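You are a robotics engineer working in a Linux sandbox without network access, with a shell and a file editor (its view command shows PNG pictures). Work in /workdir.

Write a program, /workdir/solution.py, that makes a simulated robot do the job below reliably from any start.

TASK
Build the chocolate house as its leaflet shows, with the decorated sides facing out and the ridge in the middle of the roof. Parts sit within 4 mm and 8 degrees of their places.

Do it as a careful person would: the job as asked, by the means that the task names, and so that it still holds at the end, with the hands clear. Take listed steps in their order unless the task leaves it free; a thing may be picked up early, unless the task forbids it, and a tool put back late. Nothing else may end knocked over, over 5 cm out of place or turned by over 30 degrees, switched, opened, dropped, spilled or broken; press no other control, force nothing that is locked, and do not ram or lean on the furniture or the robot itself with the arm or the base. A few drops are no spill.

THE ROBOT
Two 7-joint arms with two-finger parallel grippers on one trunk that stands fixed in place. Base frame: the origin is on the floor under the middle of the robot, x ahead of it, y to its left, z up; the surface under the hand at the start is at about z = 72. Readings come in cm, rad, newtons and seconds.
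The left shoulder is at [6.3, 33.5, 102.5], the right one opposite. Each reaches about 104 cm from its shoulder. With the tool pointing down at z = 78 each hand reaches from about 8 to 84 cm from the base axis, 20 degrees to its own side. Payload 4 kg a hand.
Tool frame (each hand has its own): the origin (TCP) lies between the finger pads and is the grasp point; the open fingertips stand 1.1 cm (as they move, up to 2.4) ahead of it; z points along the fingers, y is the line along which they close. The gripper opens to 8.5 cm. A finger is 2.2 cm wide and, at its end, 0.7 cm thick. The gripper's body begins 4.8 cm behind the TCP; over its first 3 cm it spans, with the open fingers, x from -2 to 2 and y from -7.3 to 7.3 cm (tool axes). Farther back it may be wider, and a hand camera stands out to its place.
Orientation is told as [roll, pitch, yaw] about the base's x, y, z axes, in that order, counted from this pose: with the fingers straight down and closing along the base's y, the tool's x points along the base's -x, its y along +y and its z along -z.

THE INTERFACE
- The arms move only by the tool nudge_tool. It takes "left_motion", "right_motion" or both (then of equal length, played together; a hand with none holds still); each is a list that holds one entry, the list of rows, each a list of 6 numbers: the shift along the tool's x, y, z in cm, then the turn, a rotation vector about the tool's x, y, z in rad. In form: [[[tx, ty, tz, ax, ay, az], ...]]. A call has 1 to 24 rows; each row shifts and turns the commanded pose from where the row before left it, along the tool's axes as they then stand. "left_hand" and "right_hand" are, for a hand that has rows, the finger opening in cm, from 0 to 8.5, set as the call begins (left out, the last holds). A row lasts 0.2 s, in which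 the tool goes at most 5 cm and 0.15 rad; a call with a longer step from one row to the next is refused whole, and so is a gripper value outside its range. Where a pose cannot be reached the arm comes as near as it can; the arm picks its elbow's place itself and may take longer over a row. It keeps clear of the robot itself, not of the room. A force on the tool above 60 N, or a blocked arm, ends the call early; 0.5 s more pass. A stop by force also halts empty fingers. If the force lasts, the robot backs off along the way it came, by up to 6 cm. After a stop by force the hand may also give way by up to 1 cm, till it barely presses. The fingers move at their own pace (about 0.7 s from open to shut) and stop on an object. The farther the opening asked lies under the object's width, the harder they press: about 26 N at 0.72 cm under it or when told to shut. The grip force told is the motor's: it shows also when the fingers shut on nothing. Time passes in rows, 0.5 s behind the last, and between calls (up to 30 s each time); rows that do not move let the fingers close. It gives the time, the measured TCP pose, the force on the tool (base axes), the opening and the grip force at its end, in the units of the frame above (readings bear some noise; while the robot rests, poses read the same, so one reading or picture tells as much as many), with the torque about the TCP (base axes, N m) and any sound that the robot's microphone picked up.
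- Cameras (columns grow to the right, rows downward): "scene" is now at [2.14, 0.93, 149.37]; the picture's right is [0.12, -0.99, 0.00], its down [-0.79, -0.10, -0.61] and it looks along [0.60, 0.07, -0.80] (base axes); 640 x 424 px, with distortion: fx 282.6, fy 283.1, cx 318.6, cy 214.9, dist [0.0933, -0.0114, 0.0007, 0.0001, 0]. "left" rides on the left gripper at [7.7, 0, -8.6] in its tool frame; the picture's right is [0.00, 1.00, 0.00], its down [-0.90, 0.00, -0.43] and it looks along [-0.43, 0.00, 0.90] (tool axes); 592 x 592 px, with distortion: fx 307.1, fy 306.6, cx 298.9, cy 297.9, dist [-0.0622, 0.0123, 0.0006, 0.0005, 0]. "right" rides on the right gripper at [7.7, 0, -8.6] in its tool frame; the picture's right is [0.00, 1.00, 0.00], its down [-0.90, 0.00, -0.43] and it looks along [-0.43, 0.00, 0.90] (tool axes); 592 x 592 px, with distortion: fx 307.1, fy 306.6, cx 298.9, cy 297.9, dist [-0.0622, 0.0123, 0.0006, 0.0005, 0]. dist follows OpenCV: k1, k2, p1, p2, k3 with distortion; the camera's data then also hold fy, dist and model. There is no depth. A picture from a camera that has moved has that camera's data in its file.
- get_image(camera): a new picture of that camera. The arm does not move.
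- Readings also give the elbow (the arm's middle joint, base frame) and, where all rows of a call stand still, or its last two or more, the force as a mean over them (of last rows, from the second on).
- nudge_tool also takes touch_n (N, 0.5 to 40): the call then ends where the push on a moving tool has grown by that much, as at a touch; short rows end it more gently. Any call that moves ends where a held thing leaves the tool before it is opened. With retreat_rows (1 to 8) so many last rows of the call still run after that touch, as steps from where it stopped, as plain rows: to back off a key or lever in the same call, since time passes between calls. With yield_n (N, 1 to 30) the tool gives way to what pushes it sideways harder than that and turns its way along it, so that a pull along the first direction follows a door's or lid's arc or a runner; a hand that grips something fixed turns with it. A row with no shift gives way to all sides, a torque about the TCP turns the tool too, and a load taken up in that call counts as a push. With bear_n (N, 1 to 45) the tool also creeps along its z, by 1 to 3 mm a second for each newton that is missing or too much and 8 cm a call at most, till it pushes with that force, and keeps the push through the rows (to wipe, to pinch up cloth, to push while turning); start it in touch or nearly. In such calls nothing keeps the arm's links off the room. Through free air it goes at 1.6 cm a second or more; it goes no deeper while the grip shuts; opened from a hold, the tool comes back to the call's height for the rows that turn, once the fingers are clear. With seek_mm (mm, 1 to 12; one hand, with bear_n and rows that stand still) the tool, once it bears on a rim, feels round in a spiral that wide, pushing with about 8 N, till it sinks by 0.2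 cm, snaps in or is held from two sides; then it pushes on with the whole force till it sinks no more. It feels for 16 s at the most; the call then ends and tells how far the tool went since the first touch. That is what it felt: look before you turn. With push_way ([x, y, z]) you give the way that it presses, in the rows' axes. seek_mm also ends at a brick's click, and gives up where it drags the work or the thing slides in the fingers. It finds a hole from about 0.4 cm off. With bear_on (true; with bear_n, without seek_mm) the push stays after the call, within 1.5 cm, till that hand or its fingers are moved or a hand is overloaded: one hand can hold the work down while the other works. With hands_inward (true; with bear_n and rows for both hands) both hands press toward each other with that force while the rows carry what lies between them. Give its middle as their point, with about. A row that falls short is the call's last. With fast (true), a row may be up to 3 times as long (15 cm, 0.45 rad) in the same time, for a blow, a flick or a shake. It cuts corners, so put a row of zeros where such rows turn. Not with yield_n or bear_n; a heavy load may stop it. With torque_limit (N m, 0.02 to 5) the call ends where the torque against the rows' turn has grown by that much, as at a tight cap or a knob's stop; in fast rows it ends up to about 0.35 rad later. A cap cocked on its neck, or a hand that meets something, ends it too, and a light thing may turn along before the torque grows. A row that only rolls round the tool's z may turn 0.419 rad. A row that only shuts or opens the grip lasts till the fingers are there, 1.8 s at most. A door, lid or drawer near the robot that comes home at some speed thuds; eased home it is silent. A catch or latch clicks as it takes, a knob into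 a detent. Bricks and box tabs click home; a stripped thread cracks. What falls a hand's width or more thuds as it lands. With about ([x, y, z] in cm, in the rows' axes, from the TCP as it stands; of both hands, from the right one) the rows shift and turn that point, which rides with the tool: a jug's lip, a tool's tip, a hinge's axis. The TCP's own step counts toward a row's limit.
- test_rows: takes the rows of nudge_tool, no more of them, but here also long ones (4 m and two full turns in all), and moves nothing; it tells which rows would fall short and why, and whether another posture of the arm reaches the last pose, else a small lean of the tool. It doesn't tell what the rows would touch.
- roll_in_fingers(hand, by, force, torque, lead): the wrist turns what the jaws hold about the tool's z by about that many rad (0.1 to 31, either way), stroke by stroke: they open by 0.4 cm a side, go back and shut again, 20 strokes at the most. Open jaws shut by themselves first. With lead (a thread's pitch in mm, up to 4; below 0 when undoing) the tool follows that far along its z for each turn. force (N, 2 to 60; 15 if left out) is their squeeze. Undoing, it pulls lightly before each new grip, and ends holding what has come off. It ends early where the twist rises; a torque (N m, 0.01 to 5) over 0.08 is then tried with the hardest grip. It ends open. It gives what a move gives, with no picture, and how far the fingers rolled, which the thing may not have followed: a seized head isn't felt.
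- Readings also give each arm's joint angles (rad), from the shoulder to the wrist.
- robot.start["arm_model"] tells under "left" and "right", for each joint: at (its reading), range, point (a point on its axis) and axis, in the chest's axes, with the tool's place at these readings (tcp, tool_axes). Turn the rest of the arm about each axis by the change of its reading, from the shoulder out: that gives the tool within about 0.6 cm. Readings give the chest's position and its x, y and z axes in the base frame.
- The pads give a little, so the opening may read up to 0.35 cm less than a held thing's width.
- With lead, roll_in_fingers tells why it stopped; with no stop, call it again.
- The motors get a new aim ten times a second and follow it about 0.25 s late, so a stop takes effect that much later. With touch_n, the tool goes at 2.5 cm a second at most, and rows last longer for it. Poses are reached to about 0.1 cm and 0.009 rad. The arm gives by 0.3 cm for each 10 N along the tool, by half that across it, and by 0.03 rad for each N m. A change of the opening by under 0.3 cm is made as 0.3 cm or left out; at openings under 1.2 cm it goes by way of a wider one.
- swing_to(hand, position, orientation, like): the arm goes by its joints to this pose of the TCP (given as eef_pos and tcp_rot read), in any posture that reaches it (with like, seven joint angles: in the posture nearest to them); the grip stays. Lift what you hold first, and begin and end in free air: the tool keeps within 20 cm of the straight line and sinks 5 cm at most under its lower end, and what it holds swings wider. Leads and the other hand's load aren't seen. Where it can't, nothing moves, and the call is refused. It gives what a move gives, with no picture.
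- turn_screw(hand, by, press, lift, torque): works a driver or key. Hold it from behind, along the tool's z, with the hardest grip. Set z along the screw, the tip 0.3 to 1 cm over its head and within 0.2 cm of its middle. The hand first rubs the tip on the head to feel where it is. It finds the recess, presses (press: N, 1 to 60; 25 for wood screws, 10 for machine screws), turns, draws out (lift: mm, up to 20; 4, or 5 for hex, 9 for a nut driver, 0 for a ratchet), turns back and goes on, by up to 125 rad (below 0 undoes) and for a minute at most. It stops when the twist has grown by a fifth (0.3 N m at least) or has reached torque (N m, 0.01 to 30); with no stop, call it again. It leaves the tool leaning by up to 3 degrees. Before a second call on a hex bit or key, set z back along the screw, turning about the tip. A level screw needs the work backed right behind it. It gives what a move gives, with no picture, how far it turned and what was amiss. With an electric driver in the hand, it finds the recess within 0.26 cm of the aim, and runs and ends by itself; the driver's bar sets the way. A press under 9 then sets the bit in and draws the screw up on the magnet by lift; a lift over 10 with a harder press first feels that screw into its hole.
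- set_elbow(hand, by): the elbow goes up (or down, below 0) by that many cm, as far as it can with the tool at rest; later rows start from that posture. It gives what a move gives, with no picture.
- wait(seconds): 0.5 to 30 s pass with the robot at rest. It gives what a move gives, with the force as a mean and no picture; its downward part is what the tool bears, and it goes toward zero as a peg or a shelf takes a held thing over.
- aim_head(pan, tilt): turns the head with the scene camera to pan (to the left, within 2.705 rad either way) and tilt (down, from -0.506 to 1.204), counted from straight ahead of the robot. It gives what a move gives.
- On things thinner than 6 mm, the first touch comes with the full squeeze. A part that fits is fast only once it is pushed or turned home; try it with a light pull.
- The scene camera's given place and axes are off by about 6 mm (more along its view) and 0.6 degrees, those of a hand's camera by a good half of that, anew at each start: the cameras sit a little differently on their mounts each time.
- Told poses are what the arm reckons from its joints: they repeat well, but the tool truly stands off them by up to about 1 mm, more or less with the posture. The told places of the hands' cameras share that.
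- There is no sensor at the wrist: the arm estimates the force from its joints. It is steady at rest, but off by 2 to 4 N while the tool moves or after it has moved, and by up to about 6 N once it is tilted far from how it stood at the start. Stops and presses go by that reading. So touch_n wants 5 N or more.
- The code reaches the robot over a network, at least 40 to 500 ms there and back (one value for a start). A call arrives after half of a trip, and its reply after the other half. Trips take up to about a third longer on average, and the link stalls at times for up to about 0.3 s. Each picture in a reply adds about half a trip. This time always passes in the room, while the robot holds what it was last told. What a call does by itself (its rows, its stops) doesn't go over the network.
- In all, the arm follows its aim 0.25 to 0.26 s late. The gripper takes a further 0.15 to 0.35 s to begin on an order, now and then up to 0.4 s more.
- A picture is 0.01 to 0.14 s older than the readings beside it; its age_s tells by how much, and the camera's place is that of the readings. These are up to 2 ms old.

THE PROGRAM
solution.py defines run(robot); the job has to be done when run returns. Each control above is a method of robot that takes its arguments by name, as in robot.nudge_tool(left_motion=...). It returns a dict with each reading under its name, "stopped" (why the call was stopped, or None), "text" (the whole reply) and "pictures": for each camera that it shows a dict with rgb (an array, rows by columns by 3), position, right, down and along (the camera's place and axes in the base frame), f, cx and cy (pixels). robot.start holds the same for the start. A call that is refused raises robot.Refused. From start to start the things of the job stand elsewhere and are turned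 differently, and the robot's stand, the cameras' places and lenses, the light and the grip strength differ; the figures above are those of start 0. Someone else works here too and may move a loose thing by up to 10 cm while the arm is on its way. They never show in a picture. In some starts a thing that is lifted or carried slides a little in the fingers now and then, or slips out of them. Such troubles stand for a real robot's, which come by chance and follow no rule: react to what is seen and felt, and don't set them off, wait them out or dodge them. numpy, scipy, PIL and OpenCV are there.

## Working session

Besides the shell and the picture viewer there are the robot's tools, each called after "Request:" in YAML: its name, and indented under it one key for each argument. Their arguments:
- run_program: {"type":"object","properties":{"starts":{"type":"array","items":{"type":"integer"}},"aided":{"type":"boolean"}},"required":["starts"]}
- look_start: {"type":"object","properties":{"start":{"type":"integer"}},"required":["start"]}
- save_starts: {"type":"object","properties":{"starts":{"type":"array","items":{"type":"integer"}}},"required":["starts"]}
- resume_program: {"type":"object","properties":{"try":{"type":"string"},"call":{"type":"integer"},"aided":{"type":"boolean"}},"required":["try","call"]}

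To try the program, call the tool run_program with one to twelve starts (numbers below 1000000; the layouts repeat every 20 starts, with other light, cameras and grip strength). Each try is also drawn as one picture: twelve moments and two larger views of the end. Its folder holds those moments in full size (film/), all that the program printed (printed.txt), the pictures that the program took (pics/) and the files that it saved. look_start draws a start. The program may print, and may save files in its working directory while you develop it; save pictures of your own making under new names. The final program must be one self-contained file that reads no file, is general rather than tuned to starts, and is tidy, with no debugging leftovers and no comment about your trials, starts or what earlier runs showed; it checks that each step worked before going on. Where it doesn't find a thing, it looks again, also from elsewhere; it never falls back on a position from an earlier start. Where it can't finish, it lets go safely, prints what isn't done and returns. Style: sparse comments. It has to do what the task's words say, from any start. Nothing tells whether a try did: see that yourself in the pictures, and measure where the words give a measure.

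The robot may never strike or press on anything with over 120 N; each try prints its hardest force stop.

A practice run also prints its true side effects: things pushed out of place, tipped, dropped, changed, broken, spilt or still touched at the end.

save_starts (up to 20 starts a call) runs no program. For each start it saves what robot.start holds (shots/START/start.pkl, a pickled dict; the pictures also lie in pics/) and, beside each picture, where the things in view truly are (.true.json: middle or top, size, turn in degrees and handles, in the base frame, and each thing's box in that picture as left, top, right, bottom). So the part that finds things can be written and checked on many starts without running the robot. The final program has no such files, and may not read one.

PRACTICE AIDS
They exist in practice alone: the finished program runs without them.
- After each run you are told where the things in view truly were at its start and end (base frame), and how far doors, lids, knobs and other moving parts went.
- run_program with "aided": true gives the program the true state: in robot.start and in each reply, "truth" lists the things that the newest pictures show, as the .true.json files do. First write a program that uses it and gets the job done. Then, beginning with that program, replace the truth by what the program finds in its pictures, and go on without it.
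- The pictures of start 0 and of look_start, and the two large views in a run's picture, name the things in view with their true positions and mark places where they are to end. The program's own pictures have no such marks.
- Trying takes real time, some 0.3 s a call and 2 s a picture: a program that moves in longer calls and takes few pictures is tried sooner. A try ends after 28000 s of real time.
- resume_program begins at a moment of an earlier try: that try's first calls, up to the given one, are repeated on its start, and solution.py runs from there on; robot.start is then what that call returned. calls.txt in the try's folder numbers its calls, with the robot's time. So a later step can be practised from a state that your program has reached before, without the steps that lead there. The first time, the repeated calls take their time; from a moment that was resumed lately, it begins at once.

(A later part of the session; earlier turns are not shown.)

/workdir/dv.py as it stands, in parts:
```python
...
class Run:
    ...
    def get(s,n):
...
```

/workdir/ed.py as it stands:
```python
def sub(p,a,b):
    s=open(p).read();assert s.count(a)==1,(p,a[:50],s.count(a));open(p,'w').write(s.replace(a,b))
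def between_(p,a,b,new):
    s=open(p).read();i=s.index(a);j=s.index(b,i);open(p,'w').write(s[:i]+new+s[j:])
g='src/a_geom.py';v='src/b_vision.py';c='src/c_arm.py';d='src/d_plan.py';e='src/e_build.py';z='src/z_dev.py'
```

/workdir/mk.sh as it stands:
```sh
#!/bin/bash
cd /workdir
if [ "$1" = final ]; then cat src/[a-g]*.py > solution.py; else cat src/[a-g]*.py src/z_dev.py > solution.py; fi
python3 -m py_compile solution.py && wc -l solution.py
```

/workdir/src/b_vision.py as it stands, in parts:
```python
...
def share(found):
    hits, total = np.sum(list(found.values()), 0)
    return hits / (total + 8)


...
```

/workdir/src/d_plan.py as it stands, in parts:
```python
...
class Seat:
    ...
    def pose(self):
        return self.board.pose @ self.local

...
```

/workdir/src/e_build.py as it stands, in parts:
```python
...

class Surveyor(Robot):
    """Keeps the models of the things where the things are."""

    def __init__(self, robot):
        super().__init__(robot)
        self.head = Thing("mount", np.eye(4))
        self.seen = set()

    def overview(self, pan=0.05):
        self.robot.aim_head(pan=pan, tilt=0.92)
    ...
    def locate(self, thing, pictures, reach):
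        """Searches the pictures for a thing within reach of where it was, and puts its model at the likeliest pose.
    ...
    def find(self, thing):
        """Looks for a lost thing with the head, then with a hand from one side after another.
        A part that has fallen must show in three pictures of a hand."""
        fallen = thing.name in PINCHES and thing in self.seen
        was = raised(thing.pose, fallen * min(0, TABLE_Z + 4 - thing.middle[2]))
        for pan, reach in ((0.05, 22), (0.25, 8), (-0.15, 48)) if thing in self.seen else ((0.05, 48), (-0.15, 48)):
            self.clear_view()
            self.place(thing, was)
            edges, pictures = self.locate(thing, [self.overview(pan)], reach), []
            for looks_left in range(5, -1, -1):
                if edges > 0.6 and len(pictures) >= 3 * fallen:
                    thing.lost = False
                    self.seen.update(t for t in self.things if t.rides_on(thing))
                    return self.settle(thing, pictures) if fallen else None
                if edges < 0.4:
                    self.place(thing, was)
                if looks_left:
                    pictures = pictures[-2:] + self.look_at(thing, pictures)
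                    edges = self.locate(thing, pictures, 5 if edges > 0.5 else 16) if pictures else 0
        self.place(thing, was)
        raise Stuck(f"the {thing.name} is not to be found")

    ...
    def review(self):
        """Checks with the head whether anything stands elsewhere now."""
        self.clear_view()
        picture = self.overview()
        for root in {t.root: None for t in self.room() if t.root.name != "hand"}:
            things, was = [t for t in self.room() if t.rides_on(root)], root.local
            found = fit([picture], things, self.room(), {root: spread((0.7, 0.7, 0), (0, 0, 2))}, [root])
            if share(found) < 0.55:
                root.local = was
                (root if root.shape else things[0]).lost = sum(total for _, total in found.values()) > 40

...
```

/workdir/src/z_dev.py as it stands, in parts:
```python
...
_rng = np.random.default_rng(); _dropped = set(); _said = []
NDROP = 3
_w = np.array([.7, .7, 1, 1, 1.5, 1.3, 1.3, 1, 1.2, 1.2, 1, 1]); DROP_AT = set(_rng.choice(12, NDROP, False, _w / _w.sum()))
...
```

```bash
cd /workdir && cat > e1.py <<'E'
from ed import *
sub(e,'''class Surveyor(Robot):
    """Keeps''','''def enough(thing):
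    """The share of a thing's edges that has to show; those of the pale leaflet are faint."""
    return 0.45 if thing.name == "leaflet" else 0.6


class Surveyor(Robot):
    """Keeps''')
sub(e,"if edges > 0.6 and len(pictures) >= 3 * fallen:","if edges > enough(thing) and len(pictures) >= 3 * fallen:")
sub(e,"if share(found) < 0.55:","if share(found) < enough(root) - 0.05:")
sub(z,"NDROP = 3","NDROP = 0")
E
python3 e1.py && ./mk.sh; ls runs | tail -40; grep -h "LOCATE" runs/01[4-7]*/log.txt | awk '{print $5, $6, $7}' | grep -E "^(leaflet|base|ridge|roof holder|wall holder)" | sort | awk '{printf "%s %s %s; ", $1,$2,($1=="roof"||$1=="wall")?$3:""}' | fold -w 200; cat dv.py; cat fk.sh
```

```text
1963 solution.py
012_start25
012_start26
012_start27
013_start28
013_start29
013_start30
013_start31
013_start32
013_start33
013_start34
013_start35
014_start36
014_start37
014_start38
014_start39
014_start40
014_start41
014_start42
014_start43
014_start44
014_start45
015_start46
015_start47
015_start48
015_start49
015_start50
015_start51
015_start52
015_start53
015_start54
015_start55
016_start51
017_start56
017_start57
017_start58
017_start59
017_start60
017_start61
017_start62
017_start63
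base 0.49 ; base 0.50 ; base 0.51 ; base 0.51 ; base 0.53 ; base 0.53 ; base 0.54 ; base 0.54 ; base 0.54 ; base 0.56 ; base 0.56 ; base 0.56 ; base 0.56 ; base 0.58 ; base 0.59 ; base 0.59 ; base 0.6
0 ; base 0.60 ; base 0.62 ; base 0.62 ; base 0.62 ; base 0.63 ; base 0.64 ; base 0.65 ; base 0.65 ; base 0.66 ; base 0.66 ; base 0.67 ; base 0.67 ; base 0.67 ; base 0.70 ; base 0.70 ; base 0.70 ; base
 0.72 ; base 0.74 ; base 0.74 ; base 0.75 ; base 0.75 ; base 0.76 ; base 0.76 ; base 0.76 ; base 0.77 ; base 0.77 ; base 0.78 ; base 0.81 ; base 0.83 ; base 0.84 ; base 0.85 ; base 0.88 ; base 0.89 ; 
base 0.89 ; base 0.90 ; base 0.90 ; base 0.90 ; base 0.90 ; base 0.90 ; base 0.90 ; base 0.91 ; base 0.91 ; base 0.91 ; base 0.91 ; base 0.91 ; base 0.91 ; base 0.92 ; base 0.92 ; base 0.93 ; base 0.9
3 ; base 0.93 ; base 0.93 ; base 0.93 ; base 0.93 ; base 0.94 ; base 0.94 ; base 0.94 ; base 0.94 ; base 0.94 ; base 0.94 ; base 0.95 ; base 0.95 ; base 0.95 ; base 0.95 ; base 0.95 ; base 0.95 ; base
 0.97 ; base 0.97 ; base 0.97 ; base 0.97 ; base 0.97 ; base 0.97 ; base 0.97 ; base 0.98 ; base 0.98 ; leaflet 0.20 ; leaflet 0.26 ; leaflet 0.26 ; leaflet 0.28 ; leaflet 0.31 ; leaflet 0.33 ; leafle
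t 0.37 ; leaflet 0.38 ; leaflet 0.40 ; leaflet 0.46 ; leaflet 0.51 ; leaflet 0.51 ; leaflet 0.53 ; leaflet 0.55 ; leaflet 0.58 ; leaflet 0.60 ; leaflet 0.60 ; leaflet 0.60 ; leaflet 0.60 ; leaflet 0.6
0 ; leaflet 0.61 ; leaflet 0.62 ; leaflet 0.64 ; leaflet 0.65 ; leaflet 0.66 ; leaflet 0.66 ; leaflet 0.66 ; leaflet 0.66 ; leaflet 0.68 ; leaflet 0.69 ; leaflet 0.69 ; leaflet 0.69 ; leaflet 0.69 ; l
eaflet 0.69 ; leaflet 0.70 ; leaflet 0.71 ; leaflet 0.72 ; leaflet 0.72 ; leaflet 0.75 ; leaflet 0.76 ; leaflet 0.76 ; leaflet 0.77 ; leaflet 0.77 ; leaflet 0.78 ; leaflet 0.79 ; leaflet 0.80 ; ridge 
0.00 ; ridge 0.00 ; ridge 0.09 ; ridge 0.17 ; ridge 0.31 ; ridge 0.41 ; ridge 0.42 ; ridge 0.44 ; ridge 0.49 ; ridge 0.53 ; ridge 0.65 ; ridge 0.65 ; ridge 0.70 ; ridge 0.74 ; ridge 0.80 ; ridge 0.82 
; ridge 0.84 ; ridge 0.85 ; ridge 0.85 ; ridge 0.87 ; ridge 0.87 ; ridge 0.89 ; ridge 0.89 ; ridge 0.91 ; ridge 0.91 ; ridge 0.91 ; ridge 0.91 ; ridge 0.92 ; ridge 0.92 ; ridge 0.92 ; ridge 0.93 ; rid
ge 0.93 ; ridge 0.93 ; ridge 0.94 ; ridge 0.94 ; ridge 0.94 ; ridge 0.94 ; ridge 0.94 ; ridge 0.94 ; ridge 0.94 ; ridge 0.95 ; ridge 0.95 ; ridge 0.95 ; ridge 0.95 ; ridge 0.95 ; ridge 0.95 ; ridge 0.
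95 ; ridge 0.95 ; ridge 0.95 ; ridge 0.95 ; ridge 0.95 ; ridge 0.96 ; ridge 0.96 ; ridge 0.96 ; ridge 0.96 ; ridge 0.96 ; ridge 0.96 ; ridge 0.96 ; ridge 0.96 ; ridge 0.96 ; ridge 0.96 ; ridge 0.96 ; 
ridge 0.96 ; ridge 0.96 ; ridge 0.97 ; ridge 0.97 ; ridge 0.97 ; ridge 0.97 ; ridge 0.97 ; ridge 0.97 ; ridge 0.97 ; ridge 0.97 ; roof holder 0.86; roof holder 0.87; roof holder 0.87; roof holder 0.88
; roof holder 0.89; roof holder 0.89; roof holder 0.90; roof holder 0.90; roof holder 0.90; roof holder 0.91; roof holder 0.91; roof holder 0.91; roof holder 0.91; roof holder 0.91; roof holder 0.92; 
roof holder 0.92; roof holder 0.92; roof holder 0.92; roof holder 0.92; roof holder 0.92; roof holder 0.92; roof holder 0.92; roof holder 0.93; roof holder 0.93; roof holder 0.93; roof holder 0.93; ro
of holder 0.93; roof holder 0.93; wall holder 0.89; wall holder 0.91; wall holder 0.92; wall holder 0.92; wall holder 0.92; wall holder 0.94; wall holder 0.94; wall holder 0.95; wall holder 0.95; wall
 holder 0.95; wall holder 0.95; wall holder 0.95; wall holder 0.95; wall holder 0.95; wall holder 0.95; wall holder 0.96; wall holder 0.96; wall holder 0.96; wall holder 0.96; wall holder 0.97; wall h
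older 0.97; wall holder 0.97; wall holder 0.97; wall holder 0.97; wall holder 0.97; wall holder 0.97; wall holder 0.98; wall holder 0.98; import pickle, json, time, os
for f in sorted(os.listdir('/workdir/src')):
    if f[0] in 'abcdefg' and f.endswith('.py'): exec(compile(open('/workdir/src/'+f).read(),f,'exec'))
Robot.scene=lambda s:s.room()
np.set_printoptions(precision=2,suppress=True,linewidth=180)
def loadp(p,mount=None):
    o=pickle.load(open(p,'rb')); pic=Picture(list(o['pictures'].values())[0],mount); pic.o=o; pic.cam=list(o['pictures'])[0]; return pic
def save(n,im): cv2.imwrite(n,np.ascontiguousarray(np.clip(im,0,255).astype(np.uint8)[:,:,::-1]))
def tile(ims,n):
    h=max(i.shape[0] for i in ims);w=max(i.shape[1] for i in ims)
    ims=[np.pad(i,((0,h-i.shape[0]),(0,w-i.shape[1]),(0,0))) for i in ims];ims+=[ims[0]*0]*(-len(ims)%n)
    return np.vstack([np.hstack(ims[i:i+n]) for i in range(0,len(ims),n)])
def overlay(pic,scene,z=2,crop=None,g=.6,dots=None):
    H,W=pic.rgb.shape[:2];x0,y0,x1,y1=crop or (0,0,W,H)
    U,V=np.meshgrid(x0+(np.arange(int((x1-x0)*z))+.5)/z-.5,y0+(np.arange(int((y1-y0)*z))+.5)/z-.5);px=np.stack([U,V],-1)
    im=(np.clip(pic.sample(px),0,255)/255)**g*255
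    if scene:
        idx,d,m,up=trace([(t.shape,t.pose) for t in scene],pic.pose[:3,3],pic.rays(px))
        L=(idx*100+m).reshape(U.shape);e=np.zeros(U.shape,bool);e[:-1]|=L[1:]!=L[:-1];e[:,:-1]|=L[:,1:]!=L[:,:-1]
        im[e]=im[e]*.3+np.array([0,255,255])*.7
    im=np.ascontiguousarray(im)
    if dots is not None:
        off,st=dots.measure(2)
        for p,o,s in zip(dots.pixels,off,st):
            cv2.circle(im,(int((p[0]-x0+.5)*z),int((p[1]-y0+.5)*z)),1,(0,255,0) if abs(o)<1 and s>3 else (255,0,0),-1)
    return im
def around(pic,P,r):
    c=pic.project(np.array(P,float));return (int(c[0]-r),int(c[1]-r),int(c[0]+r),int(c[1]+r))
def world(truth):
    S=[]
    for t in truth:
        n=t['name'].replace('chocolate ','').replace('house ','')
        if n in('base','wall holder','roof holder','ridge','leaflet'):
            h=Thing(n,spot(*t['centre'][:2],t['yaw'],72-SHAPES[n].low[2]));S.append(h)
            S+=[Thing(k,spot(x,y),h) for k,x,y in STOCK.get(n,[])]
    return S
def alltruth(i):
    th={}
    for c in ['scene','left','right']:
        for t in json.load(open(f'/workdir/shots/{i}/pics/000_{c}.true.json'))['things']: th[(t['name'],tuple(t['centre']))]=t
    return list(th.values())
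def handthing(st,h,w=None):
    g=Thing('hand',frame(Rot.from_euler('xyz',st[h+'_tcp_rot']).as_matrix()@DOWN,st[h+'_eef_pos']));g.shape=gripper(round(min(8.5,st[h+'_width']),1));return g

import glob,ast
class Run:
    def __init__(s,name):
        s.dir=name if name[0]=='/' else sorted(glob.glob(f'/workdir/runs/{name}*'))[0];s.snaps={};s.truth={}
        f=open(s.dir+'/snaps.pkl','rb')
        while True:
            try:n,tag,d=pickle.load(f)
            except Exception:break
            s.snaps[n]=(tag,d)
            if tag=='truth':
                d=dict(d['@dict']);s.truth[d['idx']]=ast.literal_eval(d['truth'])
        s.files=[p for p in sorted(glob.glob(s.dir+'/pics/*.png'),key=lambda p:int(os.path.basename(p).split('_')[0])) if not os.path.basename(p).startswith('000')]
    def rgb(s,i): return cv2.imread(s.files[i-1])[:,:,::-1].astype(np.float32)
    def pic(s,i):
        d=json.load(open(s.files[i-1][:-4]+'.json'));d['rgb']=s.rgb(i);p=Picture(d);p.idx=i;return p
    def get(s,n):
        memo={}
        def un(o):
            if isinstance(o,tuple) and o and isinstance(o[0],str) and o[0][0]=='@':
                return SHAPES[o[1]] if o[0]=='@shape' else gripper(o[1]) if o[0]=='@gripper' else (s.rgb(o[1]) if o[1] else np.zeros((592,592,3),np.float32))
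            if isinstance(o,dict):
                if id(o) in memo:return memo[id(o)]
                if '@set' in o:return {un(v) for v in o['@set']}
                if '@dict' in o:return {un(k):un(v) for k,v in o['@dict']}
                r=memo[id(o)]=object.__new__(globals()[o['@']])
                for k,v in o.items():
                    if k!='@':r.__dict__[k]=un(v)
                return r
            if isinstance(o,list):return [un(v) for v in o]
            return o
        k=un(s.snaps[n][1])
        for p in k.get('pictures',[]):
            if not hasattr(p,'bodies'): p.bodies=k['b'].arms[0].both() if 'b' in k else ()
        for t in k['b'].things if 'b' in k else []: t.__dict__.setdefault('tried',[])
        return k
def vv(T):
    v=untwist(T);return "%s %s"%(v[:3],np.degrees(v[3:]).round(1))
def showfit(run,n,z=3,r=110,refit=True,full=False,g=.6):
    k=run.get(n);k.pop('call',0);st={x:x.local for x in k['free']}
    if refit:
        f=fit(**k);print(n,[(t.name,int(a),int(b)) for t,(a,b) in f.items() if b],[(x.name,vv(inv(st[x])@x.local)) for x in st])
    t=k['things'][0];ims=[]
    for p in k['pictures']:
        crop=None if full else around(p,apply(t.pose,t.shape.centre),r)
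        ims.append(overlay(p,k['scene'],z,crop,g,Edges(p,k['things'],k['scene'])))
    return ims
#!/bin/bash
export OMP_NUM_THREADS=1 OPENBLAS_NUM_THREADS=1
cd /workdir
echo "$@" | tr ' ' '\n' | xargs -P2 -I{} sh -c 'o=$(python3 fake.py {} 2>&1 | grep -v -E "swing|no truth" | tail -3); echo "{} $(grep -o "FACE.*" /tmp/fake/{}/log.txt | cut -c7- | tr "\n" " ") F$(grep -c "watch.*False" /tmp/fake/{}/log.txt) $o"'
```

```bash
cd /workdir && cat src/c_arm.py src/d_plan.py
```

```text
# ---------------------------------------------------------------- arms

def limb(a, b, radius):
    ball = unit(np.array([v for v in product((-1, 0, 1), repeat=3) if np.abs(v).sum() in (1, 3)], float)) * radius
    return Shape([(ROBOT, np.vstack([a + ball, b + ball]))], 2.0)


class Arm:
    EASY = np.array([0, 0.5, 0, 1.5, 0, 1.0, 0])
    PARKED = np.array([-0.45, 0.1, 0, 1.75, 0, 1.29, 0])

    def __init__(self, robot, side):
        self.robot, self.side, self.other = robot, side, None
        start, model = robot.start, robot.start["arm_model"][side]
        chest = frame(np.array(start["chest axes"]).T, start["chest position"])
        self.zero, self.limits = np.array(model["at"]), np.array(model["range"])
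        self.points, self.axes = apply(chest, model["point"]), unit(np.array(model["axis"]) @ chest[:3, :3].T)
        self.screws = np.zeros((7, 4, 4))
        self.screws[:, :3, :3] = np.cross(np.eye(3), self.axes[:, None])
        self.screws[:, :3, 3] = np.cross(self.points, self.axes)
        self.tool = chest @ frame(Rot.from_matrix(np.array(model["tool_axes"]).T).as_matrix(), model["tcp"])
        self.links = [Thing("limb", np.eye(4), shape=limb(self.points[k], self.points[k + 2], 6.8), berth=1.0)
                      for k in (1, 3)]
        self.outward, self.parked = np.sign(self.points[1, 1]), self.forward(self.PARKED[None])[0][0]
        self.hand = Thing("hand", np.eye(4), berth=2.0)
        self.mount = Thing("mount", np.eye(4))
        self.held = self.grip = None
        self.calibrated = False
        self.read(start)
        self.lens = Picture(start["pictures"][side])
        self.camera = inv(self.pose) @ self.lens.told

    @property
    def pose(self):
        return self.hand.local

    def read(self, reply):
        turned, position, self.width, joints = (reply[f"{self.side}_{key}"] for key in (
            "tcp_rot", "eef_pos", "width", "joint angles"))
        self.hand.local = frame(Rot.from_euler("xyz", turned).as_matrix() @ DOWN, position)
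        self.hand.shape = gripper(round(float(np.clip(self.width, 0, 8.5)), 1))
        self.joints = np.array(joints)
        for link, M in zip(self.links, self.forward(self.joints[None])[1][0, [2, 4]]):
            link.local = M

    def forward(self, q):
        """The tool's pose at each set of joint angles, and how the links have moved."""
        angle = (q - self.zero)[..., None, None]
        M = np.eye(4) + np.sin(angle) * self.screws + (1 - np.cos(angle)) * (self.screws @ self.screws)
        for j in range(1, 7):
            M[:, j] = M[:, j - 1] @ M[:, j]
        return M[:, 6] @ self.tool, M

    def solve(self, poses, like=None):
        """Joint angles for each pose, and how far they are from their limits (below 0: out of reach)."""
        poses = np.reshape(poses, (-1, 4, 4))
        q = np.zeros((len(poses), 7)) + (self.EASY if like is None else like)
        low, high = self.limits.T
        free = np.array([0] * 6 + [10.0 if like is None else 0])
        for k in range(40 if like is None else 20):
            T, M = self.forward(q)
            error = np.c_[(poses - T)[:, :3, 3] / 30,
                          Rot.from_matrix(poses[:, :3, :3] @ T[:, :3, :3].transpose(0, 2, 1)).as_rotvec()]
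            moving = M @ self.screws @ undone(M)
            Jt = np.concatenate([(moving @ T[:, None, :, 3:])[..., :3, 0] / 30, moving[..., [2, 0, 1], [1, 2, 0]]], 2)
            J = Jt.transpose(0, 2, 1)
            ease = (np.array([0.1, 0.05, 0.5, 0.05, 0.1, 0.1, 0.02]) * (self.EASY - q)
                    + np.maximum(0, low + 0.5 - q) - np.maximum(0, q - high + 0.5)) * (like is None and 3 < k < 32)
            step = ease + (Jt @ np.linalg.solve(J @ Jt + 2e-3 * np.eye(6), error[..., None] - J @ ease[..., None]))[..., 0]
            if like is not None and abs(error).max() < 1e-4:
                break
            q = np.clip(q + step * np.minimum(1, 0.5 / (abs(step).max(1, keepdims=True) + 1e-9)), low - free, high + free)
            q[:, 6] = (q[:, 6] + np.pi) % (2 * np.pi) - np.pi
        margin = np.minimum(q - low - (0, 0, 0, 0.2, 0, 0, 0), high - q)
        return q, np.where(norm(error, axis=1) < 0.004, margin.min(1), -1.0)

    def bodies(self, poses, q, opening=None, load=None):
        """The arm's shapes with their poses; load is a carried shape with its pose in the tool's frame."""
        poses, M = np.reshape(poses, (-1, 4, 4)), self.forward(np.reshape(q, (-1, 7)))[1]
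        bodies = [(self.hand.shape if opening is None else gripper(opening), poses)]
        if load:
            bodies.append((load[0], poses @ load[1]))
        return bodies + [(self.links[0].shape, M[:, 2]), (self.links[1].shape, M[:, 4])]

    @property
    def load(self):
        return self.held and (self.held.shape, inv(self.pose) @ self.held.pose)

    def call(self, control, **arguments):
        """Returns whether the motion ran to its end. Fingers that begin to close on a held part may come to rest first."""
        reply = getattr(self.robot, control)(**arguments)
        stopped = reply["stopped"]
        if self.held and reply[f"{self.side}_width"] < self.width - 0.2:
            reply = self.robot.wait(seconds=1)
        for arm in (self, self.other):
            arm.read(reply)
        for arm in (self, self.other):
            if arm.held and arm.width < 0.25:
                part = arm.let_go()
                part.lost = True
                raise Trouble(f"the {part.name} slipped out of the fingers")
        return not stopped

    def move(self, poses, step=4.0, opening=None, **options):
        """Leads the tool through the poses in rows of at most step cm; returns whether it got there."""
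        rows, at = [], self.pose
        for T in np.reshape(poses, (-1, 4, 4)):
            v = untwist(inv(at) @ T)
            count = int(max(norm(v[:3]) / step, norm(v[3:]) / min(0.14, 0.06 * step))) + 1
            rows += [np.r_[Rot.from_rotvec(-v[3:] * k / count).apply(v[:3]), v[3:]] / count for k in range(count)]
            at = T
        if opening is not None:
            options[f"{self.side}_hand"] = opening
        return all(self.call("nudge_tool", **{f"{self.side}_motion": [np.array(rows[k:k + 24]).tolist()]}, **options)
                   for k in range(0, len(rows), 24))

    def swing(self, T, q):
        try:
            return self.call("swing_to", hand=self.side, position=T[:3, 3].tolist(), like=q.tolist(),
                             orientation=Rot.from_matrix(T[:3, :3] @ DOWN).as_euler("xyz").tolist())
        except self.robot.Refused:
            return False

    def set_fingers(self, opening):
        self.call("nudge_tool", **{f"{self.side}_motion": [[[0.0] * 6] * 4], f"{self.side}_hand": opening})

    def let_go(self):
        part, self.held = self.held, None
        part.set_down(part.pose)
        return part

    def both(self):
        return [(t.shape, t.pose) for arm in (self, self.other) for t in (arm.hand, *arm.links)]

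    def picture(self):
        return Picture(self.robot.get_image(camera=self.side)["pictures"][self.side], self.mount, self.both())

# ---------------------------------------------------------------- planning

class Grip:
    """The tool's pose on a part, the width it closes to, and the shift that frees the fingers."""

    def __init__(self, tip, ahead, closing, width, away, play=1.4, cost=0.0, pinch=0):
        self.pose = frame(np.array([np.cross(closing, ahead), closing, ahead]).T, tip - fingertip(width) * ahead)
        self.width, self.opening = width, round(min(8.5, width + play), 1)
        self.away, self.cost = shift(*(away @ self.pose[:3, :3])), cost
        self.direction, self.pinch = tuple(self.pose[:3, 1:3].round(3).ravel() + 0.0), pinch


# For each part: the axis along which the fingers close, the width there, the middle of what they press on, and a cost.
# A tree's rim has twenty sides; it spins in the fingers unless they lie on its flats.
PINCHES = {
    "wall": [(Y, 0.6, (0, 0, 2.0), 0)],
    "gable": [(Y, 0.6, (0, 0, 4.0), 0)],
    "door": [(X, 2.8, (0, 0, 2.1), 0), (Y, 0.6, (0, 0, 2.0), 1.5)],
    "roof slab": [(Y, 0.6, (0, 0, 2.0), 0)],
    "ridge": [(X, 2.2, (0, 0, 4.0), 0), (Y, 2.2, (0, 0, 4.0), 0)],
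    "tree": [(turn("z", yaw)[:3, 0], 3.55, (0, 0, 1.2), 0) for yaw in (9, 99)],
    "fence": [(X, 6.2, (0, 0, 1.3), 0), (Y, 0.6, (0, 0, 1.0), 1.5)],
}
# More of them for parts that have fallen.
SPARE_PINCHES = {
    "wall": [(Z, 5.7, (0, 0, 2.05), 0), (X, 5.4, (0, 0, -0.3), 2)]
    + [p for k in (-1, 1) for p in ((Z, 5.7, (k * 1.8, 0, 2.05), 0.5), (Z, 4.77, (k * 4.0, 0, 2.52), 1.5),
                                    (Y, 0.6, (k * 2.5, 0, 2.0), 1))],
    "gable": [(X, 6.0, (0, 0, -0.4), 0)]
    + [p for k in (-1, 1) for p in ((unit(k * X - Z), 0.6, (k * 5.4, 0, 4.7), 3), (Y, 0.6, (k * 2.8, 0, 3.0), 1))],
    "door": [(X, 2.8, (0, 0, 1.0), 0.3), (Z, 5.07, (0, 0, 1.73), 1), (X, 2.0, (0, 0, -0.3), 2)],
    "roof slab": [(Z, 6.9, (x, 0, 2.65), abs(x) / 4) for x in (0, -2.5, 2.5, -5, 5)]
    + [(Y, 0.6, (x, 0, z), 1) for x, z in ((-2.5, 2.65), (2.5, 2.65), (0, 5.2), (0, -0.2))],
    "ridge": [(X, 3.85, (0, y, 0.1), 2) for y in (0, -4, 4)],
    "tree": [(turn("z", yaw)[:3, 0], 3.55, (0, 0, 1.2), 0) for yaw in range(27, 180, 18) if yaw != 99],
    "fence": [(Z, 3.7, (x, 0, 1.05), 1.5) for x in (-0.65, 0.65)] + [(X, 4.0, (0, 0, -0.3), 2)],
}


def pad_contact(shape, grip):
    """The area with which the weaker pad lies on the part."""
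    tip = fingertip(grip.width)
    pad = np.array(list(product(np.arange(-1, 1.05, 0.1), [0], tip - np.arange(0.05, 3.3, 0.1))))
    areas = []
    for side in (-1, 1):
        P = apply(grip.pose, pad + side * (grip.width / 2 - 0.15) * Y)
        inside = np.maximum.reduceat(P @ shape.planes[:, :3].T + shape.planes[:, 3], shape.starts, axis=1).min(1) < 0
        areas.append(0.01 * inside.sum() * (inside[pad[:, 2] > tip - 1.6].any()))
    return min(areas)


def tips(name, closing, middle, ahead, cost, fallen):
    """Places for the fingertips when they come to the pinch along ahead, and the way on which they leave."""
    across = np.cross(closing, ahead)
    if closing is Y and name in TAB_LENGTH:
        outline = middle - ahead * (20 - SHAPES[name].cast(middle - 20 * ahead, ahead[None])[0][0])
        depths = (3.0, 2.0, 1.2) if fallen else [1.4 if cost else 3.0] * int(ahead[2] < 0.3)
        return [outline + depth * ahead for depth in depths], (4 + abs(ahead[0])) * Z if ahead[2] < -0.7 else -4.5 * ahead
    places = [middle + a * ahead + b * across for a in (1.3, 0.9, 0.5, 0.2) for b in (0, -0.7, 0.7)]
    if fallen and name in TAB_LENGTH and abs(ahead[1]) > 0.4:
        # For a plate that lies flat, the fingertips' leading corner stops short of its far face.
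        places += [middle + np.sign(ahead[1]) * (depth * Y - 1.1 * np.sign(across[1]) * across) + b * np.cross(closing, Y)
                   for depth in (0.22, 0.1, -0.04) for b in (0, -0.45, 0.45, -0.9, 0.9)]
    return places, 3.5 * Z if ahead[2] < -0.95 else -3.5 * ahead


@lru_cache(maxsize=None)
def grips(name, fallen=False):
    shape, found = SHAPES[name], []
    for k, (closing, width, middle, cost) in enumerate(PINCHES[name] + SPARE_PINCHES[name] * fallen):
        for degrees in (*range(-180, 180, 15), -8, 8):
            ahead = Rot.from_rotvec(np.radians(degrees) * closing).apply(Y if closing[2] else -Z).round(9)
            places, away = tips(name, closing, np.array(middle), ahead, cost, fallen)
            for tip in places:
                grip = Grip(tip, ahead, closing, width, away)
                area = pad_contact(shape, grip)
                if area > 0.17 and gap(gripper(round(width + 0.3, 1)), grip.pose, shape, np.eye(4), 0.2) > 0.1:
                    total = cost + 0.8 / area + 0.3 * abs((tip - middle) @ np.cross(closing, ahead))
                    found += [Grip(tip, ahead, side * closing, width, away, play, total + 2 * (1.4 - play), k)
                              for side in (-1, 1) for play in (1.4, 0.7)[:1 + fallen]]
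    return sorted(found, key=lambda grip: grip.cost)


def best_few(name, count, usable):
    """Of all the grips on a part, the best few usable ones for each pinch and direction."""
    found, counts = [], Counter()
    for grip in grips(name, True):
        if counts[grip.direction, grip.pinch] < count and usable(grip):
            counts[grip.direction, grip.pinch] += 1
            found.append(grip)
    return found


def free_grips(part, obstacles):
    """The grips on a loose part for which there is room."""
    def usable(grip):
        T = part.pose @ grip.pose
        return T[2, 2] < -0.1 and all(clearance([(gripper(w), T)], obstacles, 0.1) > 0.05 for w in (grip.opening, grip.width))

    return best_few(part.name, 3, usable)


@lru_cache(maxsize=None)
def top_grips(name):
    """The grips that leave the part's foot free."""
    return best_few(name, 3, lambda grip: grip.pose[2, 2] < -0.6 and grip.opening > grip.width + 1
                    and apply(grip.pose, gripper(grip.width).corners)[:, 2].min() > 0.1)


def takeovers(name, hold, width):
    """The grips with which a part can be taken from a hand that stands at hold in the part's frame."""
    return (g for g in top_grips(name) if gap(gripper(g.opening), [g.pose, g.pose @ g.away], gripper(width), hold, 0.6) >= 0.5)


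class Seat:
    """A pose on a board in which a part is to be let go, and the pose it then comes to rest in.
    Place is the place in the house that it fills, if any."""

    def __init__(self, board, local, rest, place=None, slotted=True, lead=(0, 0, 0), cost=0.0):
        self.board, self.local, self.rest, self.place = board, local, rest, place
        self.slotted, self.lead, self.cost = slotted, np.array(lead), cost

    @property
    def pose(self):
        return self.board.pose @ self.local

    @property
    def hover(self):
        return raised(self.pose, 1.25 if self.slotted else 0.9)

    @property
    def entry(self):
        return shift(*(self.board.pose[:3, :3] @ self.lead)) @ raised(self.hover, 0.3)


def seats(base, place, leans=(0,)):
    name, T = PLACES[place]
    if name == "roof slab":
        return [Seat(base, T @ propped(a) @ F, T @ F, place, False, cost=a / 40)
                for a in (0, 10, 21, 27, 33) for F in (np.eye(4), flipped(name, "y"))]
    lead = 0.6 * unit((T[:3, 3] - HOUSE_Y * Y) * (1, 1, 0))
    return [Seat(base, S @ turn("x", lean), S, place, name != "ridge", lead, abs(lean) / 2)
            for S in (T @ turn("z", a) for a in SYMMETRY.get(name, [0])) for lean in (leans if name in TAB_LENGTH else [0])]


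def spare_seats(part, things):
    """The free slots of the holders that take the part, to grip it anew there."""
    found = []
    for holder in things:
        for name, x, y in STOCK.get(holder.name, []):
            fits = name == part.name or TAB_LENGTH.get(part.name, 99) < TAB_LENGTH.get(name, 0)
            if fits and not any(t.parent is holder and near(t.local, spot(x, y), 2, 360) for t in things):
                found += [Seat(holder, spot(x, y, a), spot(x, y, a), cost=4.0) for a in SYMMETRY.get(part.name, (0, 180))]
    return found


def niches(part, base, things):
    """The poses in which the part would rest in the house or in a holder, where no other is."""
    found = [seat for place, (name, _) in enumerate(PLACES) if name == part.name for seat in seats(base, place) if not seat.cost]
    poses = [seat.board.pose @ seat.rest for seat in found + spare_seats(part, things)]
    return [T for T in poses if all(norm(apply(T, part.shape.centre) - t.middle) > 2 for t in things)]


def effort(arm, poses):
    """Joint angles for the tool's poses, and how awkward each is."""
    lean = np.degrees(np.arccos(np.clip(-poses[:, 2, 2], -1, 1)))
    q, margin = np.zeros((len(poses), 7)), np.zeros(len(poses))
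    if (lean < 100).any():
        q[lean < 100], margin[lean < 100] = arm.solve(poses[lean < 100])
    cost = (lean / 50) ** 2 + 12 * np.maximum(0, 0.45 - margin) ** 2 + 3 * np.maximum(0, q[:, 0] - 0.6) ** 2
    return q, np.where(margin > 0.05, cost, np.inf)


def squeeze_cost(arm, T, beyond, grip, q, obstacles):
    """What it costs to work at T: the open fingers come or go there, and the tool also passes the poses beyond."""
    way = np.array([T, *between(T, T @ grip.away, 3), *beyond])
    room = clearance([(gripper(grip.width), T), (gripper(grip.opening), way)], obstacles, 0.7)
    if room < 0.05:
        return np.inf
    joints, margin = arm.solve(way[[0, 3, -1]], q)
    if margin.min() < 0.03 or clearance(arm.bodies(T, joints[0])[-2:], obstacles, 0.7) < 0.5:
        return np.inf
    return 4 * (0.7 - room) ** 2


def cheapest(bounds, extra):
    """The index and total of the least bounds[index] + extra(index), asking for as few extras as it can."""
    best, least = None, np.inf
    for flat in np.argsort(bounds, axis=None):
        index = np.unravel_index(flat, bounds.shape)
        if bounds[index] >= least - 0.1:
            break
        total = bounds[index] + extra(*index)
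        if total < least:
            best, least = index, total
    return best, least


def meetings(arm, obstacles):
    """Poses in free air, with joint angles and cost, in which the arm can hold its part out to the other hand."""
    shape, in_hand = arm.load
    turns = Rot.random(500, random_state=0).as_matrix()
    starts = np.array([frame(R, (x, 0, TABLE_Z + 19)) @ shift(*-shape.centre) for R in turns for x in (40, 48)])
    tools = starts @ inv(in_hand)
    inward = -tools[:, 1, 2] * arm.outward
    starts, tools = starts[inward > 0.3], tools[inward > 0.3]
    q, cost = effort(arm, tools)
    good = (k for k in np.argsort(cost)
            if cost[k] < 4 and clearance(arm.bodies(tools[k], q[k], load=arm.load), obstacles, 3) >= 3)
    return [(starts[k], q[k], cost[k]) for k in islice(good, 60)]


def covered(part, things):
    """Whether something rests on the part."""
    lifted = [raised(part.pose, height) for height in (0.4, 0.8, 1.2)]
    return any(gap(part.shape, lifted, t.shape, t.pose, 0.1) < min(0, gap(part.shape, part.pose, t.shape, t.pose, 0.1)) - 0.15
               for t in things if t.name in PINCHES)


class Plan:
    """A grip with which the arm gets a part from where it is, even the other hand, to one of the seats.
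    Without seats, it is a grip to pick the part up and hand it over."""

    def __init__(self, arm, part, choices, obstacles):
        self.arm, self.part, self.cost, self.watched = arm, part, np.inf, False
        held, giver = arm.held is part, arm.other if arm.other.held is part else None
        others = [t for t in obstacles if t is not part]
        options = [arm.grip] if held else free_grips(part, others) if part.loose else grips(part.name)
        if giver:
            hold = inv(part.pose) @ giver.pose
            options = list(takeovers(part.name, hold, giver.grip.width))
            starts = meetings(giver, others)
        elif not held and covered(part, others):
            return
        else:
            # A plate has play in its slot: leaning it there gives the arm some more reach.
            leans = (0, -4, 4, -7, 7) if part.name in ("gable", "roof slab") and part.root.name in STOCK else (0,)
            starts = [(part.pose @ turn("x", lean), lean, abs(lean) / 4) for lean in leans]
        if not options or not starts:
            return
        G = np.array([inv(part.pose) @ arm.pose] if held else [g.pose for g in options])
        _, kinds, alike = np.unique([g.direction for g in options], True, True, axis=0)

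        def efforts(poses):
            q, cost = effort(arm, (np.array(poses)[:, None] @ G[kinds]).reshape(-1, 4, 4))
            return q.reshape(len(poses), -1, 7)[:, alike.ravel()], cost.reshape(len(poses), -1)[:, alike.ravel()]

        @lru_cache(maxsize=None)
        def picking(k, g):
            T, q = starts[k][0] @ G[g], pick_q[k, g]
            if giver:
                arms = ghosts(giver.bodies(starts[k][0] @ hold, starts[k][1]))
                return squeeze_cost(arm, T, [T @ shift(z=-8)], options[g], q, others + arms)
            return 0.0 if held else squeeze_cost(arm, T, [raised(T, 1.5)], options[g], q, others)

        @lru_cache(maxsize=None)
        def putting(s, g):
            if not choices:
                return 0.0 if any(takeovers(part.name, G[g], options[g].width)) else np.inf
            seat = choices[s]
            eye = apply(seat.hover @ G[g], arm.camera[:3, 3])
            sight = apply(seat.hover, part.shape.centre) - eye
            blind = trace([(t.shape, t.pose) for t in others], eye, unit(sight)[None])[1][0] < norm(sight)
            return 1.5 * blind + squeeze_cost(arm, seat.pose @ G[g], [seat.entry @ G[g]], options[g], put_q[s, g], others)

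        pick_q, pick = (arm.joints[None, None], np.zeros((1, 1))) if held else efforts([start[0] for start in starts])
        put_q, put = efforts([seat.pose for seat in choices]) if choices else (pick_q[:1], np.zeros((1, len(G))))
        pick = pick + [g.cost for g in options] + [[start[2]] for start in starts]
        for ahead in part.tried:
            pick += 2 * ((part.pose @ G)[:, :3, 2] @ ahead > 0.9)
        put = put + ([[seat.cost] for seat in choices] or 0) + abs(part.pose[1, 3] - arm.points[1, 1]) / 40

        def extra(k, s, g):
            return picking(k, g) + putting(s, g) if picking(k, g) < np.inf else np.inf

        best, self.cost = cheapest(pick[:, None] + put, extra)
        if best:
            k, s, g = best
            self.grip, self.seat = options[g], choices[s] if choices else None
            self.pick_q, self.put_q = pick_q[k, g], put_q[s, g]
            self.lean, self.meeting = (0, (starts[k][0] @ hold, starts[k][1])) if giver else (starts[k][1], None)


def ghosts(bodies):
    return [Thing("ghost", poses[0], shape=shape) for shape, poses in bodies]


def exits(arm, T, q, obstacles, berth, opening=None, height=0.0):
    """Poses in free air that the tool gets to in a straight line from T, those nearest to the height first."""
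    ahead = np.arctan2(*(arm.points[1] - T[:3, 3])[1::-1])
    sideways = [(0, 0)] + [(r * np.cos(ahead + a), r * np.sin(ahead + a))
                           for r, angles in ((3.5, (0, 1, -1, 2, -2, 3)), (8, (0, 1, -1)), (14, (0,))) for a in angles]
    steps = sorted(((*side, up) for side in sideways for up in (0, 2.5, 5, 8, 11, 15, 20)),
                   key=lambda s: 1.5 * norm(s[:2]) + abs(s[2] - height) + 9 * (s[2] < height))
    ends = np.array([shift(*step) @ T for step in steps])
    needed = min(0.4, clearance(arm.bodies(T, q, opening, arm.load), obstacles, 0.5) - 0.05)
    for end, joints, margin in zip(ends, *arm.solve(ends, q)):
        if margin > 0 and clearance(arm.bodies(end, joints, opening, arm.load), obstacles, berth) >= berth:
            way = between(T, end, int(apart(T, end)[0]) + 1)
            if clearance(arm.bodies(way, [q, joints], opening, arm.load), obstacles, 0.5) >= needed:
                yield end, joints


def sweep(arm, start, q0, end, q1):
    """The tool's poses, and the joint angles, on the way by the joints from one posture to another."""
    count = int(max(apart(start, end)[0] / 1.9, apart(start, end)[1] / 3.8, abs(q1 - q0).max() / 0.065)) + 1
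    share = np.arange(count + 1)[:, None] / count
    q = q0 + share * (q1 - q0)
    T = arm.forward(q)[0]
    a, b = untwist(inv(T[0]) @ start), untwist(inv(T[-1]) @ end)
    return np.array([t @ twist(a + s * (b - a)) for t, s in zip(T, share)]), q


def route(arm, goal, q, obstacles, opening=None):
    """A clear way through free air from near the tool to near the goal, and the posture at its end."""
    berth = 1.5 if arm.held else 2.5
    if clearance(arm.bodies(goal, q, opening, arm.load), obstacles, 0.5) < 0.5:
        return None
    outs = list(islice(exits(arm, arm.pose, arm.joints, obstacles, berth), 0, 24, 3))
    ins = list(islice(exits(arm, goal, q, obstacles, berth, opening), 0, 24, 3))

    def length(A, B):
        """With a part in the hand, a step toward the table's front edge counts more."""
        return apart(A, B)[0] + 2 * max(0, (A - B)[0, 3]) * bool(arm.held)

    pairs = sorted(product(outs, ins), key=lambda p: length(arm.pose, p[0][0]) + length(goal, p[1][0]))
    stops = np.array([shift(x, y * arm.outward, z) @ arm.pose for y in (15, 30, 0) for z in (0, 12) for x in (0, -12, 12)])
    detours = [[(T, joints)] for T, joints, margin in zip(stops, *arm.solve(stops, arm.joints)) if margin > 0.05]
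    for via, count in [([], 64), ([(arm.parked, arm.PARKED)], 24)] + [(via, 3) for via in detours]:
        for out, into in pairs[:count]:
            stops = [out, *via, into]
            poses, joints = (np.concatenate(a) for a in zip(*[sweep(arm, *a, *b) for a, b in zip(stops, stops[1:])]))
            if clearance(arm.bodies(poses, joints, opening, arm.load), obstacles, berth) >= berth - 0.3:
                return np.array([*poses[:-1:2], poses[-1]]), into[1]
    return None


def viewpoints(arm, target, distances, elevations):
    """Poses of the tool from which its camera sees the target beside the fingers, the easiest first."""
    poses = np.array([shift(*target) @ turn("z", azimuth) @ turn("y", -90 - elevation) @ turn("z", roll)
                      @ shift(z=-distance) @ turn("x", -12) @ inv(arm.camera)
                      for azimuth, elevation, distance, roll in product(
                          range(0, 360, 20), elevations, distances, range(0, 360, 90))])
    q, cost = effort(arm, poses)
    return [(poses[k], q[k], cost[k]) for k in np.argsort(cost) if cost[k] < np.inf]
```

```bash
cd /workdir && for r in runs/014* runs/015* runs/017*; do n=$(grep -E "LOCATE.* base 0\.[0-6]" $r/log.txt | wc -l); [ $n -gt 0 ] && echo "$r $n: $(grep -E "LOCATE.* base 0\.[0-6]" $r/log.txt | awk '{printf "%s %s ", $1, $6}')"; done; grep -h "not where" runs/01[457]*/log.txt
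```

```text
runs/014_start37 2: [18 0.58 [27 0.51 
runs/014_start38 1: [18 0.56 
runs/014_start39 1: [18 0.56 
runs/014_start41 1: [19 0.65 
runs/014_start42 2: [32 0.60 [41 0.62 
runs/015_start46 1: [18 0.60 
runs/015_start47 1: [25 0.49 
runs/015_start49 1: [17 0.62 
runs/015_start50 1: [25 0.67 
runs/015_start52 1: [18 0.63 
runs/015_start53 1: [26 0.66 
runs/015_start54 2: [18 0.51 [28 0.66 
runs/017_start56 9: [29 0.54 [34 0.56 [37 0.54 [42 0.53 [48 0.56 [50 0.64 [54 0.50 [58 0.54 [60 0.53 
runs/017_start58 1: [18 0.67 
runs/017_start59 1: [27 0.59 
runs/017_start60 2: [18 0.67 [26 0.65 
runs/017_start61 1: [32 0.59 
runs/017_start62 1: [32 0.62 
[376 1048s] TROUBLE in take the ridge is not where it was
[133 355s] TROUBLE in take the gable is not where it was
```

```bash
cd /workdir && cat > g25.py <<'E'
from dv import *
import sys
for a in sys.argv[1:]:
    name,n=a.split(':');r=Run(name);k=r.get(int(n));b=k['b'];t=time.time()
    e=b.locate(k['thing'],k['pictures'],k['reach'])
    print(a,k['thing'].name,'%.2f'%e,k['thing'].middle,k['thing'].pose[:3,2],'%.0fs'%(time.time()-t))
E
grep LOCATE runs/017_start63/log.txt | cut -c1-200 | head -30; OMP_NUM_THREADS=1 python3 g25.py 017_start63:222
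```

```text
[8 22s] LOCATE#2 6.0s base 0.91 [49.04 -4.81 72.83] [ 1.    0.01 -0.  ] TRUE off [0.14 0.09 0.03] yaw -90.0/-89 tilt 0/0
[10 26s] LOCATE#10 8.4s roof holder 0.90 [43.74 17.63 72.8 ] [ 0.99 -0.14  0.  ] 
[12 30s] LOCATE#17 6.7s wall holder 0.94 [ 52.02 -34.35  72.8 ] [ 0.98 -0.2   0.  ] TRUE off [ 0.32 -0.15  0.  ] yaw -102.0/-101 tilt 0/0
[14 34s] LOCATE#20 3.2s leaflet 0.65 [72.78 19.51 85.25] [-1.   -0.06 -0.  ] 
[16 36s] LOCATE#28 9.9s ridge 0.89 [32.82 -7.6  74.2 ] [-0.49  0.87 -0.  ] TRUE off [ 0.02  0.   -0.  ] yaw -151.0/29 tilt 0/0
[18 45s] LOCATE#35 5.0s base 0.78 [48.95 -4.71 72.83] [1.   0.01 0.  ] TRUE off [0.05 0.19 0.03] yaw -90.0/-90 tilt 0/0
[27 67s] LOCATE#55 3.5s base 0.76 [48.74 -4.8  72.83] [ 1.    0.01 -0.  ] TRUE off [-0.16  0.1   0.03] yaw -90.0/-90 tilt 0/0
[54 123s] LOCATE#90 14.8s wall 0.96 [ 41.38 -32.4   75.39] [ 0.98 -0.22  0.  ] TRUE off [-0.02 -0.3  -0.21] yaw -102.0/-103 tilt 0/1
[56 137s] LOCATE#98 2.9s wall 0.91 [ 41.35 -32.28  75.47] [ 0.98 -0.21 -0.03] TRUE off [-0.05 -0.18 -0.13] yaw -102.0/-102 tilt 0/2
[59 148s] LOCATE#106 7.7s wall 0.86 [ 41.28 -32.2   75.68] [ 0.98 -0.21 -0.02] TRUE off [-0.12 -0.1   0.08] yaw -102.0/-102 tilt 0/1
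[61 157s] LOCATE#117 10.5s wall 0.81 [ 41.3 -32.2  75.6] [ 0.98 -0.2  -0.02] TRUE off [-0.1 -0.1 -0. ] yaw -102.0/-102 tilt 0/1
[107 246s] LOCATE#194 21.5s wall 0.87 [53.05 14.75 76.36] [ 0.74 -0.11  0.66] TRUE off [ 2.25 14.75 -0.14] yaw -179.0/80 tilt 0/138
[109 259s] LOCATE#206 1.8s wall 0.70 [50.04 -1.18 74.44] [-0.05 -1.   -0.06] TRUE off [-0.76 -1.18 -2.06] yaw -179.0/177 tilt 0/6
[111 267s] LOCATE#213 6.5s wall 0.86 [50.69 -0.12 76.35] [-0. -1. -0.] TRUE off [-0.11 -0.12 -0.15] yaw -179.0/180 tilt 0/1
[113 278s] LOCATE#222 13.8s wall 0.00 [50.69 -0.12 76.35] [-0. -1. -0.] TRUE off [-0.11 -0.12 -0.15] yaw -179.0/180 tilt 0/1
[116 291s] LOCATE#225 32.4s wall 0.00 [50.77 -0.17 76.  ] [ 0.01 -1.    0.  ] TRUE off [-0.03 -0.17 -0.5 ] yaw -179.0/-179 tilt 0/0
[118 312s] LOCATE#229 30.0s wall 0.00 [50.77 -0.17 76.  ] [ 0.01 -1.    0.  ] TRUE off [-0.03 -0.17 -0.5 ] yaw -179.0/-179 tilt 0/0
[124 340s] LOCATE#232 93.0s wall 0.72 [51.94 13.53 80.06] [-0.98  0.19 -0.01] TRUE off [ 1.14 13.53  3.56] yaw -179.0/-101 tilt 0/176
[126 374s] LOCATE#244 6.5s wall 0.00 [51.94 13.53 80.06] [-0.98  0.19 -0.01] TRUE off [ 1.14 13.53  3.56] yaw -179.0/-101 tilt 0/176
[129 387s] LOCATE#247 30.9s wall 0.81 [50.72 -0.06 76.41] [ 0.01 -1.    0.  ] TRUE off [-0.08 -0.06 -0.09] yaw -179.0/-180 tilt 0/0
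[132 409s] LOCATE#254 9.0s wall 0.00 [50.72 -0.06 76.41] [ 0.01 -1.    0.  ] TRUE off [-0.08 -0.06 -0.09] yaw -179.0/-180 tilt 0/0
[135 421s] LOCATE#257 42.3s wall 0.00 [50.77 -0.17 76.  ] [ 0.01 -1.    0.  ] TRUE off [-0.03 -0.17 -0.5 ] yaw -179.0/-179 tilt 0/0
[138 447s] LOCATE#260 34.1s wall 0.00 [50.77 -0.17 76.  ] [ 0.01 -1.    0.  ] TRUE off [-0.03 -0.17 -0.5 ] yaw -179.0/-179 tilt 0/0
017_start63:222 wall 0.88 [50.74 -0.07 76.45] [-0.  0.  1.] 6s
```

```bash
cd /workdir && time ./fk.sh 14 16
```

```text
14 .86 .77 .63 .50 .79 .96 .62 .73 .78 .24 .21 .39  F1 DEV built 12 calls 364 pics 134 sim 0s real 48s cpu 47s
16 .88 .78 .61 .74 .79 .90 .64 .43 .30 .03 .69 .86  F2 DEV built 12 calls 361 pics 134 sim 0s real 63s cpu 63s
real	1m3.975s
user	1m47.099s
sys	0m4.329s
```

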